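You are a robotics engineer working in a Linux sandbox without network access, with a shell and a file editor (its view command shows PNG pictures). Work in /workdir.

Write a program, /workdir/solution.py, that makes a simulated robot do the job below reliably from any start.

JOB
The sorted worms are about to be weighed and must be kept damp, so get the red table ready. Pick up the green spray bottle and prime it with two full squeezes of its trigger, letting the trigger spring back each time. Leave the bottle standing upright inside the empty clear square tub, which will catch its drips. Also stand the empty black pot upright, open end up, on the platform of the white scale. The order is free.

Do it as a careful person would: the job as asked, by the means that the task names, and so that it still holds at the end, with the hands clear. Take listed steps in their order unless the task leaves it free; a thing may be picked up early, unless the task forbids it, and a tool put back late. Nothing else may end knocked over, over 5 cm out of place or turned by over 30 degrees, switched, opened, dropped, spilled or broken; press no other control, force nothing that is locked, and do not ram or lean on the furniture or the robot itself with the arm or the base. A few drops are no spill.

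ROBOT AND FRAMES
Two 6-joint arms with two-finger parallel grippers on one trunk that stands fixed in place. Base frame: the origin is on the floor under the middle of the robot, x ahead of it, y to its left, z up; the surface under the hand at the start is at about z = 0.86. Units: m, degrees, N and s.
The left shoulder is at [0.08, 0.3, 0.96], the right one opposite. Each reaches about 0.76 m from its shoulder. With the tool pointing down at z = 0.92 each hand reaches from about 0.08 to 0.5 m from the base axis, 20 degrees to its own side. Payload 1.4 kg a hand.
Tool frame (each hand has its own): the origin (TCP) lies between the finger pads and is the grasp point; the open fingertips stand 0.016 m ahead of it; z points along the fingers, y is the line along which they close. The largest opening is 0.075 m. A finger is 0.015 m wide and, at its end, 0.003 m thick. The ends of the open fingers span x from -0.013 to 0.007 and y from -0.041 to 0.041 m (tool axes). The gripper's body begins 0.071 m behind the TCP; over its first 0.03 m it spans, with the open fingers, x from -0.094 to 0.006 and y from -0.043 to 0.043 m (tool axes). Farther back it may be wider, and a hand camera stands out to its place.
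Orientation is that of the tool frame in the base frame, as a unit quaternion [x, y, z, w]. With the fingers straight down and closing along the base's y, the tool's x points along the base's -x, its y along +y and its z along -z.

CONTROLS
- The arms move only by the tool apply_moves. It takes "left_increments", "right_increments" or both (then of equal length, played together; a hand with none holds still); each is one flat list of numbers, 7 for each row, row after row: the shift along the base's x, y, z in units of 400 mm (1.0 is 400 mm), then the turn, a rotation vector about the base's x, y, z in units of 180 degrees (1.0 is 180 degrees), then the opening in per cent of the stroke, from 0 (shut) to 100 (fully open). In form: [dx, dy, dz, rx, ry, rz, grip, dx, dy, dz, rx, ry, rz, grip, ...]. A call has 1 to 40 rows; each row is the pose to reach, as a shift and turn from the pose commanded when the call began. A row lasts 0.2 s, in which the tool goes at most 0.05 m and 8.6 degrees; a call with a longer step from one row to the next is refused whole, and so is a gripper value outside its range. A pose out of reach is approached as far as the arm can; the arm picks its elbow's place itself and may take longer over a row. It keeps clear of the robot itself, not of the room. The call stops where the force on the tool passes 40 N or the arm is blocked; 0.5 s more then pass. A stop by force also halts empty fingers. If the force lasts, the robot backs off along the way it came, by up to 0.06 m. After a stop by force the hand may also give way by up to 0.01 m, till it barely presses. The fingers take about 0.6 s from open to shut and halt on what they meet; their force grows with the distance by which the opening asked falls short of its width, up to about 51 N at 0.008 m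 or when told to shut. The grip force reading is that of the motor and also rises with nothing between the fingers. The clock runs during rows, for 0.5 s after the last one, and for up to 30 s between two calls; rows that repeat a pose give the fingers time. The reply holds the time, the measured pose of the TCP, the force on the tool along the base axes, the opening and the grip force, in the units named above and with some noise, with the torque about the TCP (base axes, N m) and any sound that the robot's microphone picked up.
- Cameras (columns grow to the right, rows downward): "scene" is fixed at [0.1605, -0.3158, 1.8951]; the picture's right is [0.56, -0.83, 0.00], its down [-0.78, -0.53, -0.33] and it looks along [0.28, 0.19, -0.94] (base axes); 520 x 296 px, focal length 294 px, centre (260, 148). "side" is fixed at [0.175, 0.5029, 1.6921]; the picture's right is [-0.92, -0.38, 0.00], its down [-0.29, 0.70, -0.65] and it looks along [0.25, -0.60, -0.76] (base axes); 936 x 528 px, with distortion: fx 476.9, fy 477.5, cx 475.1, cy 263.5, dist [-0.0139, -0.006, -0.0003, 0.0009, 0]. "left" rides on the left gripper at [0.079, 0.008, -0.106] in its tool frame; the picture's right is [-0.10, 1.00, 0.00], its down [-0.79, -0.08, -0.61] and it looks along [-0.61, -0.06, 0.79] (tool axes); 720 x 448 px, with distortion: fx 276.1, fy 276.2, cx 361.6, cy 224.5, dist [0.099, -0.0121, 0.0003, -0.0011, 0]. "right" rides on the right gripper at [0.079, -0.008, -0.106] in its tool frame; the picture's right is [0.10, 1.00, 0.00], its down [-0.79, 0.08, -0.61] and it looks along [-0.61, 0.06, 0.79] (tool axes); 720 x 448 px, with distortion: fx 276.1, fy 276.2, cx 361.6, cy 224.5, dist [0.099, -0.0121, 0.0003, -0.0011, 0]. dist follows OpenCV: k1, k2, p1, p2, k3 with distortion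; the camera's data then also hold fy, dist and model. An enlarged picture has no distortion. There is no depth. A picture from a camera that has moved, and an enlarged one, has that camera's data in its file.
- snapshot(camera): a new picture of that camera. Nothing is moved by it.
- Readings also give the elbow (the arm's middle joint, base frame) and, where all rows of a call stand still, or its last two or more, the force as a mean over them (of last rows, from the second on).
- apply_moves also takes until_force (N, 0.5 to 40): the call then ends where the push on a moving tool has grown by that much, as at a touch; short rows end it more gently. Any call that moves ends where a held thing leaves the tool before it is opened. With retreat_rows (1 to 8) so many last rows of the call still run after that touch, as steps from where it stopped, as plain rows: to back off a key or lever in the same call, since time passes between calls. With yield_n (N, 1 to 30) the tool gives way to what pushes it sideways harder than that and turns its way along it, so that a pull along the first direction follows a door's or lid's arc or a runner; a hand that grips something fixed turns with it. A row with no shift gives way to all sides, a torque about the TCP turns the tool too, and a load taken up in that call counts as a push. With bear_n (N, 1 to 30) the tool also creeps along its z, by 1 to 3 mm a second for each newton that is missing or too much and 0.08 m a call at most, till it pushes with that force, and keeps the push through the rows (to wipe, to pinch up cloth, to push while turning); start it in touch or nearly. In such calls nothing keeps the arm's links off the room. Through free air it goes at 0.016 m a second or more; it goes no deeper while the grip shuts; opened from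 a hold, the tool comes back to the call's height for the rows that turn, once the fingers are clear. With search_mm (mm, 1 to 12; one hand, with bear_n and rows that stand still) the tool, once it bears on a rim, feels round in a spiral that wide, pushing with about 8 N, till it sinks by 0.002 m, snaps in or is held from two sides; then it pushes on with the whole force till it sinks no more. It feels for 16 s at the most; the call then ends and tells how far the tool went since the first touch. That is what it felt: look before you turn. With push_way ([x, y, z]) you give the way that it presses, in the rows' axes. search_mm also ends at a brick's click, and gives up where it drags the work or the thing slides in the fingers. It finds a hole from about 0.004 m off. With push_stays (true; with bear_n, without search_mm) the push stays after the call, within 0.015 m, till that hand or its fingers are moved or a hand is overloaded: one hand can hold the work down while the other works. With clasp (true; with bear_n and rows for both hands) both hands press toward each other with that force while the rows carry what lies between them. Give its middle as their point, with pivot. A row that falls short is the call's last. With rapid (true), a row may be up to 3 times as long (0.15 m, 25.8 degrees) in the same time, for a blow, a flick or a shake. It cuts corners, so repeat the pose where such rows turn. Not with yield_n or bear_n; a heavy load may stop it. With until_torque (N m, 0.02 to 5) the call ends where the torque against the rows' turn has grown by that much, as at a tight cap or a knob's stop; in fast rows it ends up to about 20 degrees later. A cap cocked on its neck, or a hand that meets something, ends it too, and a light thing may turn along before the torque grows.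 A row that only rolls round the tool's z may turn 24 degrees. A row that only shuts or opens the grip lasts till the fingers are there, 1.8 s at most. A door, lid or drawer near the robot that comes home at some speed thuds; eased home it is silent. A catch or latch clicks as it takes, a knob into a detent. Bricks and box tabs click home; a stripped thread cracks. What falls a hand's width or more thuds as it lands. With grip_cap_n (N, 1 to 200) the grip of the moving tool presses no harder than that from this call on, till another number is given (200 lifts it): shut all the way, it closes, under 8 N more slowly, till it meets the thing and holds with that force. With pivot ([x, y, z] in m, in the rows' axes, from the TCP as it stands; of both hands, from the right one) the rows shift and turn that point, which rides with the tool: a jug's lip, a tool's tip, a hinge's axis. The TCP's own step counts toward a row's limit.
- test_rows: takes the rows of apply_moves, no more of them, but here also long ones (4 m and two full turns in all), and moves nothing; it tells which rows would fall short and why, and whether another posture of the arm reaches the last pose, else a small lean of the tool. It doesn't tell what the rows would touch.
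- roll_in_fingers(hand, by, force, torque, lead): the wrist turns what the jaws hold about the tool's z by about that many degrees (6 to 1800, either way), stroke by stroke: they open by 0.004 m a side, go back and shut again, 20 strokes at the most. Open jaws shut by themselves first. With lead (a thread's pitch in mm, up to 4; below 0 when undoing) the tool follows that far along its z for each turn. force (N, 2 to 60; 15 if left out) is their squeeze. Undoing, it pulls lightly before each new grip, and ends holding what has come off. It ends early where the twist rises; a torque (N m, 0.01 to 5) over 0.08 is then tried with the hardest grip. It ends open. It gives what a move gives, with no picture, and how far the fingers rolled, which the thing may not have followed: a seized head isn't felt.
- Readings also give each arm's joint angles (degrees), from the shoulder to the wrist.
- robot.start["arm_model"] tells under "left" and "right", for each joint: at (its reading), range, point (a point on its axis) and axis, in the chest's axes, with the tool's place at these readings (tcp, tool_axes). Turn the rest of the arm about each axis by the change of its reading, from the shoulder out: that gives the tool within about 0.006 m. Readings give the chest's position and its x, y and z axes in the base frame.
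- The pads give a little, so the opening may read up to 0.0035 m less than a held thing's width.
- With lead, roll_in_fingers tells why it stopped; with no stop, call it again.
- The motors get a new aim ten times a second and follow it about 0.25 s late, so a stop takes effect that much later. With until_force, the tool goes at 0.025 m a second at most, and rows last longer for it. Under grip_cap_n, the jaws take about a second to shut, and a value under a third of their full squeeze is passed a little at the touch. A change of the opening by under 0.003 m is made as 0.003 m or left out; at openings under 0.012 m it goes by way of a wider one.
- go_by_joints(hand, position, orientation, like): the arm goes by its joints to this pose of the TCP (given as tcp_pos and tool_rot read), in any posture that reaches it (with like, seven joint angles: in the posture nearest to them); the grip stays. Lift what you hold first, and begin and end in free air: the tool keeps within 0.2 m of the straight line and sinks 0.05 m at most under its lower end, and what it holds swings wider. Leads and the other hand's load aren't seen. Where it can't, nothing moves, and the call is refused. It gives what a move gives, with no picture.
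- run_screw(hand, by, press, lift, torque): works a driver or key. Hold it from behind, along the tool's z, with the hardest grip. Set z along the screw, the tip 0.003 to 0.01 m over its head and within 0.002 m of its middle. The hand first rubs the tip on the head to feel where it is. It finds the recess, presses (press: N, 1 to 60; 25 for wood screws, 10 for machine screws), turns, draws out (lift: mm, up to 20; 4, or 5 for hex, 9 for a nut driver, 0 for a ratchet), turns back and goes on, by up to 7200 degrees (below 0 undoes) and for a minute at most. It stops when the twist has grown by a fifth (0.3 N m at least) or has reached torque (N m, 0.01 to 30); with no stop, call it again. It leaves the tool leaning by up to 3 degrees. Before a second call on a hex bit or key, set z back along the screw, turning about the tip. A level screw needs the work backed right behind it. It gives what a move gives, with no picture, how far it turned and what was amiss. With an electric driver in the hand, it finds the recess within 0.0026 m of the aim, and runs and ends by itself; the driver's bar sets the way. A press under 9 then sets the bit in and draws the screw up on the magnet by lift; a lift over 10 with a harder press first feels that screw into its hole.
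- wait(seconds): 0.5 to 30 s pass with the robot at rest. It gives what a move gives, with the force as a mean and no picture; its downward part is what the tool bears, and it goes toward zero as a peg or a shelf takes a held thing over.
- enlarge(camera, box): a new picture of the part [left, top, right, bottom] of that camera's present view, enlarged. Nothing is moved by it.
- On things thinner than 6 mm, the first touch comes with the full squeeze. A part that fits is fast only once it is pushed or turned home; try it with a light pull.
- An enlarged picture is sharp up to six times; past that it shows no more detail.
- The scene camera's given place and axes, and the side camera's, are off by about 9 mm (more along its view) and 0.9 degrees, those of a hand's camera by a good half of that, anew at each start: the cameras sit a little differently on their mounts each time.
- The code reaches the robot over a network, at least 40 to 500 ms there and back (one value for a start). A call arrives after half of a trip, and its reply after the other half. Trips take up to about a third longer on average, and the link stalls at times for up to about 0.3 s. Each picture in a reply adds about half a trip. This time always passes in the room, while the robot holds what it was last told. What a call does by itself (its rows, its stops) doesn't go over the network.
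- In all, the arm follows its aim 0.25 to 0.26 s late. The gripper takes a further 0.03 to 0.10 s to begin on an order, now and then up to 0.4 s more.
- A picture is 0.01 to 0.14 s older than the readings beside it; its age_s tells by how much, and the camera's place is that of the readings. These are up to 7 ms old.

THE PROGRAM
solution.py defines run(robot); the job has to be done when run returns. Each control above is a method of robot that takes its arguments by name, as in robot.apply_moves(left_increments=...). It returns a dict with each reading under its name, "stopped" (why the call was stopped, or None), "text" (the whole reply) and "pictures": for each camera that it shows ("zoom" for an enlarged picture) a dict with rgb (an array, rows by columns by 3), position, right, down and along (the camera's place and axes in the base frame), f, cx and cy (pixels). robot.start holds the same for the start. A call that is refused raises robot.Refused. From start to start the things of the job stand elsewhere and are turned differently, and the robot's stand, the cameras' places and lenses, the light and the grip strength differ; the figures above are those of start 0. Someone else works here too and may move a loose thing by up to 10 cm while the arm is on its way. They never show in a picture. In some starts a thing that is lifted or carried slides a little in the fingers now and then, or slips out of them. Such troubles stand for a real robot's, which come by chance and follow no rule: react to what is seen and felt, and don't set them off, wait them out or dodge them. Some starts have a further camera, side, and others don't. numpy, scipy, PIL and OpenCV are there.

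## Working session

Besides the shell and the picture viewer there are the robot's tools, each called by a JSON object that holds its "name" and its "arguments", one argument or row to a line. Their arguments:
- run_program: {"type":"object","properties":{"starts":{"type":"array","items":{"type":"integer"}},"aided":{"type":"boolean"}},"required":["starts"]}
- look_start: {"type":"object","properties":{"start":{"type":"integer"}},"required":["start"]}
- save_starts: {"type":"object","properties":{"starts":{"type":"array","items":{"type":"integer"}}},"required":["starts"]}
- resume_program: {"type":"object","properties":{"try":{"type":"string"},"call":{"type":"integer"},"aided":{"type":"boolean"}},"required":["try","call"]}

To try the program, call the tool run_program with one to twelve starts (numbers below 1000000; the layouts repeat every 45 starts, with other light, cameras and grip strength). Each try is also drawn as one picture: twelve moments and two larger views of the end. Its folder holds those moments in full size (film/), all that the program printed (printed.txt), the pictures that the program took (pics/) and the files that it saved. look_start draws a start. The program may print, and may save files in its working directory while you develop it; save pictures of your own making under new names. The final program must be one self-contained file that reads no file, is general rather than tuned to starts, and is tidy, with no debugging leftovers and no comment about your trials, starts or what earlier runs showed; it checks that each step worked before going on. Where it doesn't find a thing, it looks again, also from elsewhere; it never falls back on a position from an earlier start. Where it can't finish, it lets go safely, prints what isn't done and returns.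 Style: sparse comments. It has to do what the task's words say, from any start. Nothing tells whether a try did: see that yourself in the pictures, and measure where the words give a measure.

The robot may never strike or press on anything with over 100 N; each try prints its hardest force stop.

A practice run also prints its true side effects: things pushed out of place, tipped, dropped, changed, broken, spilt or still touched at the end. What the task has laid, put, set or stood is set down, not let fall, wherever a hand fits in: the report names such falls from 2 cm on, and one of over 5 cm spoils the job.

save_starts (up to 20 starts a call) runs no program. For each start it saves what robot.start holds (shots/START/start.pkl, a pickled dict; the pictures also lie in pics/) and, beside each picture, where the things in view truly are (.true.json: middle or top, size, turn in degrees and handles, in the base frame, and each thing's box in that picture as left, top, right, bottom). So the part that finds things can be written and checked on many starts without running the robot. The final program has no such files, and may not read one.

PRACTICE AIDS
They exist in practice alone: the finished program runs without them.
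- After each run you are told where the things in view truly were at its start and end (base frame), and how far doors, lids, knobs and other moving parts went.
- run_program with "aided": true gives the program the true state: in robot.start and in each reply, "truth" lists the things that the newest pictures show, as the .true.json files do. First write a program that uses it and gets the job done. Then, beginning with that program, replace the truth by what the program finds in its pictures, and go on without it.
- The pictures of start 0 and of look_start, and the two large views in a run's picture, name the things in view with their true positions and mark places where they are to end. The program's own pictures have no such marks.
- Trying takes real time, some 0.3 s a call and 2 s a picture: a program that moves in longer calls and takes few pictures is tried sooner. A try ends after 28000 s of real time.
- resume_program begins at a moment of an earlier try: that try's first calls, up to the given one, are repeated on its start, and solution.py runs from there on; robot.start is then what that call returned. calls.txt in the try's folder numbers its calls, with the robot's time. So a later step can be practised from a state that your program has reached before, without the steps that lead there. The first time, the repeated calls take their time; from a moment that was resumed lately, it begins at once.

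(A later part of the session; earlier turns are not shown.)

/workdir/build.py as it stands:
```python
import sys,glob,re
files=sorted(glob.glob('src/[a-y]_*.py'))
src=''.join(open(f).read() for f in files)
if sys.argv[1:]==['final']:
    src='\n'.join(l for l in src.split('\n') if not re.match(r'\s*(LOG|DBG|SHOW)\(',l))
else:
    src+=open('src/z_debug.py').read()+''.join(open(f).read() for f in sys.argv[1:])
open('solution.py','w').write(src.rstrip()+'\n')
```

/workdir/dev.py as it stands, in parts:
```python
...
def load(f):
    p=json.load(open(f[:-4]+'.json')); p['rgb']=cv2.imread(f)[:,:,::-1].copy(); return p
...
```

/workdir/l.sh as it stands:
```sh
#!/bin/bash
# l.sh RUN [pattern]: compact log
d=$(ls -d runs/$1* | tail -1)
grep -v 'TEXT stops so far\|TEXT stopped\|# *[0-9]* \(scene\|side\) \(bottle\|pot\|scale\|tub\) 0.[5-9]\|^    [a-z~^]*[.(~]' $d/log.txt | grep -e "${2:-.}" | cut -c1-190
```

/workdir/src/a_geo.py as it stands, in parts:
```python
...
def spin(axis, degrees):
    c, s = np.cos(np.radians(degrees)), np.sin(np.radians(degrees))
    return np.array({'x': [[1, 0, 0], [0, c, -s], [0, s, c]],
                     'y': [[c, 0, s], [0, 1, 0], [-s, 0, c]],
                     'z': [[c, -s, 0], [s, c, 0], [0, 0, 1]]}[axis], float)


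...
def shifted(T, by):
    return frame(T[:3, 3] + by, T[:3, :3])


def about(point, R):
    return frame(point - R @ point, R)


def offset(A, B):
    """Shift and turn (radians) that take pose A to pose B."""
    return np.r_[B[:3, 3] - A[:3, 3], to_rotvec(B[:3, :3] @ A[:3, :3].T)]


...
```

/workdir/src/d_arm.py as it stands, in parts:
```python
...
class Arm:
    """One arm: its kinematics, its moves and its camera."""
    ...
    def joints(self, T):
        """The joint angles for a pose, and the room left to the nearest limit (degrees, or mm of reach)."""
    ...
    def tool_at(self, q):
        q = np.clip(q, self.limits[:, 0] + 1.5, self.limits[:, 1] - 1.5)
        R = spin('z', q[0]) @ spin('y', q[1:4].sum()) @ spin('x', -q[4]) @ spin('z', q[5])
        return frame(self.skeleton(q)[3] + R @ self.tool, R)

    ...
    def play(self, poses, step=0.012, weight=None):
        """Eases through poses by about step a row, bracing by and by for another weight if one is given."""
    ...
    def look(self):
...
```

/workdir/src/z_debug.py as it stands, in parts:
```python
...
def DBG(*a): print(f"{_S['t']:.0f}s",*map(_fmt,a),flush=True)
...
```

```bash
cd /workdir && ./l.sh 027 | cut -c1-200; grep -v TEXT runs/027*/log.txt | cut -c90-260
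```

```text
70s still in the middle 38  |d| 9 0.6 from start [  0.    1.4 -11.3] 0.0278 [4.9 0.1 2.9] [ 0.   0.6  0.2 -0.2  0.1 -0. ]
  STOPPED stopped in row 20 (right hand): the arm was blocked; the commanded pose is now the measured one
76s end downward 20 stopped in row 20 (right hand): the arm was blocked; the commanded pos |d| 111 16.8 from start [ 1.  -0.2 -8.7] 0.0278 [11.8  2.2 -0.4] [  0.2  -3.6  -2.  -11.2  -0.1  -0
    truth water [0.823, -0.174, 0.974] -98.0 5 [0.858, 1.089]
    truth black [0.481, 0.341, 0.936] -45.0 0 [0.86, 1.013]
Traceback (most recent call last):
  File "solution.py", line 1276, in run
    try: _run(robot)
         ~~~~^^^^^^^
  File "solution.py", line 1299, in _run
  File "solution.py", line 1290, in go
  File "solution.py", line 533, in send
    reply = self.robot.apply_moves(**{self.hand + '_increments': np.ravel(numbers).tolist()})
Refused: row 1 steps farther than a row can; nothing moved
 [ 0.   0.6  0.2 -0.2  0.1 -0. ]
the measured one
s |d| 111 16.8 from start [ 1.  -0.2 -8.7] 0.0278 [11.8  2.2 -0.4] [  0.2  -3.6  -2.  -11.2  -0.1  -0.2]













()})
```

```bash
cd /workdir
python3 - <<'E'
import json,glob,collections
c=collections.Counter(); ex={}
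for f in glob.glob('shots/*/pics/*.true.json'):
    for t in json.load(open(f))['things']: c[t['name']]+=1; ex[t['name']]=t
for k,v in c.most_common(): print(v,k,{a:b for a,b in ex[k].items() if a in('centre','top','size')})
E
python3 - <<'E'
import cv2,numpy as np
ims=[cv2.imread(f'shots/{n}/pics/000_scene.png') for n in (1,2,3,8,13,15,23,30,34,37,40,41)]
ims=[cv2.resize(i,(520,296)) for i in ims]
cv2.imwrite('view/m.jpg',np.vstack([np.hstack(ims[i:i+3]) for i in range(0,12,3)]))
E
```

```text
212 water mister {'centre': [0.828, -0.16, 0.972], 'size': [0.099, 0.052, 0.225]}
212 water mister trigger {'centre': [0.856, -0.148, 1.04]}
212 weigh tub {'top': [0.569, -0.282, 0.864], 'size': [0.154, 0.154]}
212 black pot {'centre': [0.437, 0.264, 0.936], 'size': [0.132, 0.129, 0.153]}
212 scale platform {'top': [0.763, 0.108, 0.889], 'size': [0.2, 0.136]}
212 clear weighing tub {'centre': [0.569, -0.282, 0.899], 'size': [0.184, 0.184, 0.078]}
160 scale {'centre': [0.519, 0.059, 0.875], 'size': [0.21, 0.193, 0.03]}
148 scale power key {'centre': [0.502, -0.045, 0.882]}
140 tare key {'centre': [0.621, 0.112, 0.882]}
4 bait cup {'centre': [0.93, 0.3, 0.897], 'size': [0.114, 0.111, 0.075]}
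4 sponge {'centre': [0.9, 0.14, 0.876]}
4 bait cup lid {'centre': [0.93, 0.3, 0.933], 'size': [0.122, 0.121, 0.009]}
4 small lamp plug {'centre': [0.85, 0.546, 1.017], 'size': [0.03, 0.049, 0.047]}
```

View /workdir/view/m.jpg

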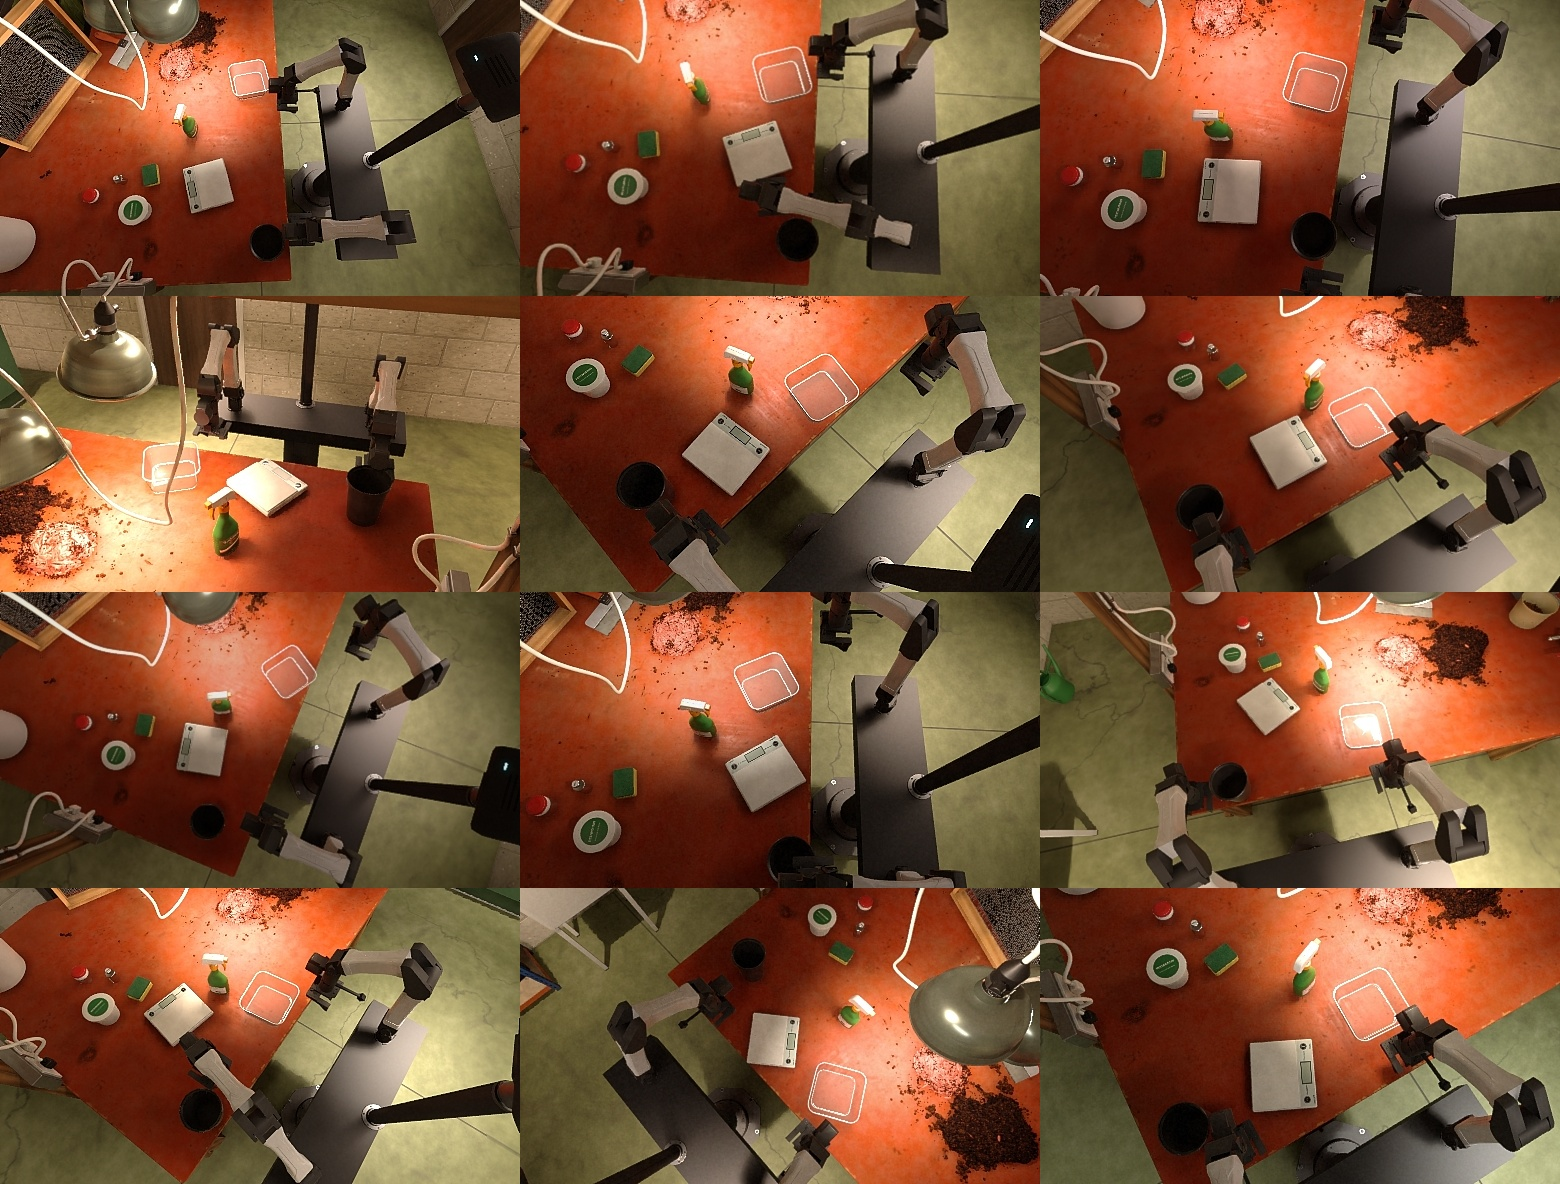

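```bash
cd /workdir && cat > x1.py <<'E'
def _run(robot):
    import pickle
    class R: start=pickle.load(open('/workdir/shots/1/start.pkl','rb'))
    arm=Arm(R,'right'); arm.robot=robot
    M=pickle.load(open('/workdir/runs/025_start1/moves.pkl','rb'))
    m=[m for m in M if 57<m['t']<58][-1]
    arm.aim=arm.tool_at(m['aim']); arm.goal=start=m['goal']; arm.trim=m['trim']; arm.grip=0; arm.load=np.array([[0,0,0,.01]])
    def rep(tag):
        DBG(tag,arm.weight,'err',offset(arm.goal,arm.pose)[:3]*1000,np.degrees(offset(arm.goal,arm.pose)[3:]),arm.opening,arm.force,arm.joints(arm.aim)[0]-arm.joints(arm.pose)[0],arm.goal); arm.look()
    for w in (4.5,3.5,5.5):
        arm.play([start],weight=w); rep('take')
        P=shifted(start,[-.05,0,0]); arm.play([P],.01); rep('in')
        P=shifted(start,[-.11,0,0]); arm.play([P],.01); rep('in')
        Q=about(P[:3,3],spin('z',45))@P; arm.play([Q],.01); rep('turn')
        Q2=shifted(Q,[0,-.05,0]); arm.play([Q2],.01); rep('side')
        arm.play([Q2],weight=0.); rep('rest')
        arm.play([Q2],weight=w)
        arm.play([P,start],.01); rep('back')
        arm.play([start],weight=0.); rep('rest')
E
python3 build.py x1.py
```

```text
(no output)
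```

{"name": "resume_program", "arguments": {
  "try": "025_start1",
  "call": 25,
  "aided": true
}}

```text
start 1: the program ran to its end; ended at 178 s after 51 calls; force stops 0; side effects: mister is still touched; picture: runs/028_start1/film.png
truly, at the start (base frame, m): water mister middle [0.824, -0.174, 0.972], turned -100.0 degrees; water mister trigger middle [0.83, -0.143, 1.04], turned to -0.0 degrees (shut 0.0, open 20.0); weigh tub top [0.535, -0.436, 0.864], turned 11.0 degrees; black pot middle [0.481, 0.341, 0.936], turned -45.0 degrees; scale platform top [0.713, 0.089, 0.889], turned 105.0 degrees; clear weighing tub middle [0.535, -0.436, 0.899], turned 11.0 degrees
truly, at the end (base frame, m): water mister middle [0.824, -0.168, 0.973], turned -98.0 degrees; water mister trigger middle [0.831, -0.137, 1.04], turned to -0.0 degrees (shut 0.0, open 20.0); weigh tub top [0.535, -0.436, 0.864], turned 11.0 degrees; black pot middle [0.481, 0.341, 0.936], turned -45.0 degrees; scale platform top [0.713, 0.089, 0.889], turned 105.0 degrees; scale power key middle [0.823, 0.034, 0.882], slid to -0.0 (shut 0.0, open 0.002); sponge middle [1.0, 0.04, 0.876]; scale middle [0.736, 0.095, 0.875], turned 105.0 degrees; big lamp cord middle [0.964, -0.261, 1.347]; tare key middle [0.782, 0.19, 0.882], slid to -0.0 (shut 0.0, open 0.002); clear weighing tub middle [0.535, -0.436, 0.899], turned 11.0 degrees; 500 g check weight middle [1.13, 0.06, 0.894], turned -90.0 degrees; bait cup lid middle [1.03, 0.2, 0.933], turned -90.0 degrees; bait cup middle [1.03, 0.2, 0.897], turned -90.0 degrees
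truly, parts that move: water mister trigger turns from 0 (shut) to 20 (open) degrees: -0 at the start, -0 to -0 on the way, -0 at the end; scale power key slides from 0 (shut) to 2 (open) mm: -0 at the start, -0 to -0 on the way, -0 at the end; tare key slides from 0 (shut) to 2 (open) mm: -0 at the start, -0 to -0 on the way, -0 at the end; small lamp turns from -30 (shut) to 30 (open) degrees: 0 at the start, 0 to 0 on the way, 0 at the end
    truth water [0.824, -0.168, 0.973] -98.0 2 [0.859, 1.086]
```

```bash
cd /workdir && ./l.sh 028
```

```text
61s take 4.5 err [-0.5  0.9  5.1] [ 0.  -0.7 -0.1] 0.0278 [ 7.1  1.5 -3.4] [ 0.1 -1.4 -1.6 -6.1 -0.2 -0. ] (0.810,-0.179,1.019 y-6 t79)
    truth water [0.826, -0.174, 0.973] -98.0 1 [0.86, 1.085]
    truth black [0.481, 0.341, 0.936] -45.0 0 [0.86, 1.013]
64s in 4.5 err [3.3 0.3 3.6] [ 0.2 -2.2 -0.1] 0.0278 [ 9.1  0.7 -4.6] [ 0.3 -2.9 -0.2 -4.3 -0.4  0. ] (0.760,-0.179,1.019 y-6 t79)
    truth water [0.781, -0.174, 0.973] -98.0 1 [0.86, 1.086]
68s in 4.5 err [ 2.9 -0.2  2.6] [ 0.1 -1.7 -0.2] 0.0278 [ 8.3  0.4 -4.9] [ 0.3 -2.3 -0.6 -4.8 -0.3  0.1] (0.700,-0.179,1.019 y-6 t79)
    truth water [0.72, -0.174, 0.973] -98.0 0 [0.86, 1.085]
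74s turn 4.5 err [-3.8  5.2 -1.3] [-0.9 -0.9  0.2] 0.0278 [-7.5  0.6 -3.6] [-0.2 -0.7 -2.5 -3.8 -0.4  1.1] (0.700,-0.179,1.019 y39 t79)
    truth water [0.7, -0.165, 0.973] -53.0 1 [0.859, 1.087]
78s side 4.5 err [-4.8  7.  -1.9] [-0.8 -0.3  1.1] 0.0278 [-10.6   2.4  -2.3] [-0.3 -0.8 -2.  -3.7 -1.2  0.3] (0.700,-0.229,1.019 y39 t79)
    truth water [0.698, -0.212, 0.974] -52.0 2 [0.859, 1.088]
81s rest 0 err [-3.   6.9 -3.9] [-0.6 -0.1  1.1] 0.0278 [1.8 1.  1.8] [-0.3  0.4  0.   0.2 -1.1 -0.1] (0.700,-0.229,1.019 y39 t79)
    truth water [0.699, -0.213, 0.974] -52.0 2 [0.859, 1.088]
93s back 4.5 err [-2.7  5.5  3.9] [-0.1 -0.8  0.1] 0.0278 [-18.   -2.5  -3.2] [-0.3 -0.9 -3.  -5.2 -0.1  0.1] (0.810,-0.179,1.019 y-6 t79)
    truth water [0.823, -0.165, 0.973] -98.0 1 [0.859, 1.086]
97s rest 0 err [-1.2  5.3  1.1] [ 0.1 -0.3  0.1] 0.0278 [2.7 1.3 1.9] [-0.2  0.8 -0.3  0.3 -0.1 -0.1] (0.810,-0.179,1.019 y-6 t79)
    truth water [0.824, -0.166, 0.973] -98.0 2 [0.859, 1.086]
100s take 3.5 err [-1.   5.1  3.8] [ 0.1 -0.6  0.1] 0.0278 [-2.9 -0.7 -2.6] [-0.2 -1.  -1.2 -4.7 -0.1 -0.1] (0.810,-0.179,1.019 y-6 t79)
    truth water [0.824, -0.166, 0.973] -98.0 2 [0.86, 1.086]
104s in 3.5 err [2.9 0.7 3.3] [ 0.2 -2.1 -0.1] 0.0278 [12.8  1.3 -4. ] [ 0.2 -2.3 -0.  -2.9 -0.3  0. ] (0.760,-0.179,1.019 y-6 t79)
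    truth water [0.78, -0.174, 0.972] -98.0 0 [0.86, 1.085]
107s in 3.5 err [ 3.2 -0.8  1.7] [ 0.3 -1.7 -0.4] 0.0278 [ 6.5  1.4 -3.6] [ 0.3 -2.  -0.3 -3.1 -0.2 -0. ] (0.700,-0.179,1.019 y-6 t79)
    truth water [0.72, -0.175, 0.972] -99.0 0 [0.86, 1.085]
114s turn 3.5 err [-2.6  3.8 -1.2] [-0.7 -0.9 -0. ] 0.0277 [-8.2  0.7 -4.4] [-0.1 -0.4 -1.9 -2.8 -0.2  0.9] (0.700,-0.179,1.019 y39 t79)
    truth water [0.701, -0.167, 0.973] -53.0 2 [0.859, 1.087]
117s side 3.5 err [-3.7  8.7 -2.4] [-0.7 -0.4  1. ] 0.0277 [-9.5  1.8 -2.3] [-0.5 -0.6 -1.5 -2.7 -0.8  0.3] (0.700,-0.229,1.019 y39 t79)
    truth water [0.699, -0.211, 0.974] -52.0 2 [0.859, 1.088]
121s rest 0 err [-3.3  8.5 -3.7] [-0.6 -0.3  1.1] 0.0278 [3.9 0.1 1.4] [-0.4  0.5 -0.2  0.5 -1.   0. ] (0.700,-0.229,1.019 y39 t79)
132s back 3.5 err [-2.6  5.4  3.3] [ 0.  -0.5 -0.3] 0.0277 [-21.6  -2.8  -1.6] [-0.4 -0.4 -2.5 -4.1  0.4  0.1] (0.810,-0.179,1.019 y-6 t79)
    truth water [0.823, -0.166, 0.973] -98.0 2 [0.859, 1.086]
136s rest 0 err [-1.1  4.9  1. ] [ 0.1 -0.3  0.1] 0.0277 [1.2 1.7 0.8] [-0.2  0.8 -0.3  0.3 -0.  -0.2] (0.810,-0.179,1.019 y-6 t79)
    truth water [0.824, -0.166, 0.973] -98.0 2 [0.86, 1.086]
140s take 5.5 err [-1.7  5.   5.2] [ 0.2 -0.8  0.2] 0.0277 [-12.7  -1.   -4.2] [-0.2 -1.8 -2.5 -7.  -0.2 -0.1] (0.810,-0.179,1.019 y-6 t79)
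143s in 5.5 err [3.4 1.1 4.5] [ 0.3 -2.3 -0.2] 0.0277 [12.9  1.4 -5.8] [ 0.2 -3.4 -0.4 -5.7 -0.2 -0. ] (0.760,-0.179,1.019 y-6 t79)
    truth water [0.781, -0.174, 0.972] -98.0 0 [0.86, 1.085]
147s in 5.5 err [ 2.6 -0.1  3.1] [ 0.3 -2.  -0.4] 0.0277 [ 7.5 -0.4 -6.3] [ 0.3 -2.8 -1.1 -5.6 -0.1  0. ] (0.700,-0.179,1.019 y-6 t79)
    truth water [0.72, -0.174, 0.972] -99.0 0 [0.86, 1.085]
153s turn 5.5 err [-5.   6.1  0.2] [-0.8 -0.8  0.6] 0.0277 [-7.   1.2 -4.4] [-0.3 -0.9 -2.8 -4.8 -0.7  0.7] (0.700,-0.179,1.019 y39 t79)
    truth water [0.698, -0.164, 0.974] -52.0 2 [0.86, 1.088]
157s side 5.5 err [-4.7  6.9 -0.9] [-0.8 -0.6  0.9] 0.0277 [ 3.2  0.7 -5.6] [-0.3 -1.1 -2.5 -4.2 -0.9  0.4] (0.700,-0.229,1.019 y39 t79)
    truth water [0.698, -0.213, 0.973] -52.0 2 [0.859, 1.088]
161s rest 0 err [-4.   6.7 -3.6] [-0.9 -0.4  1.1] 0.0277 [ 5.1 -2.2  0.2] [-0.2  0.7 -0.4  0.3 -1.3  0.4] (0.700,-0.229,1.019 y39 t79)
    truth water [0.698, -0.214, 0.973] -52.0 2 [0.859, 1.088]
173s back 5.5 err [-2.6  4.3  5.2] [-0.  -0.5 -0.4] 0.0277 [-20.5  -3.4  -4.7] [-0.3 -1.3 -3.2 -7.1  0.4  0.2] (0.810,-0.179,1.019 y-6 t79)
    truth water [0.823, -0.167, 0.973] -98.0 2 [0.86, 1.087]
177s rest 0 err [-0.9  3.6  0.8] [ 0.2 -0.3 -0.3] 0.0277 [-3.1 -1.2  1.6] [-0.2  0.8 -0.3  0.4  0.3 -0.1] (0.810,-0.179,1.019 y-6 t79)
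    truth water [0.824, -0.168, 0.973] -98.0 2 [0.859, 1.086]
```

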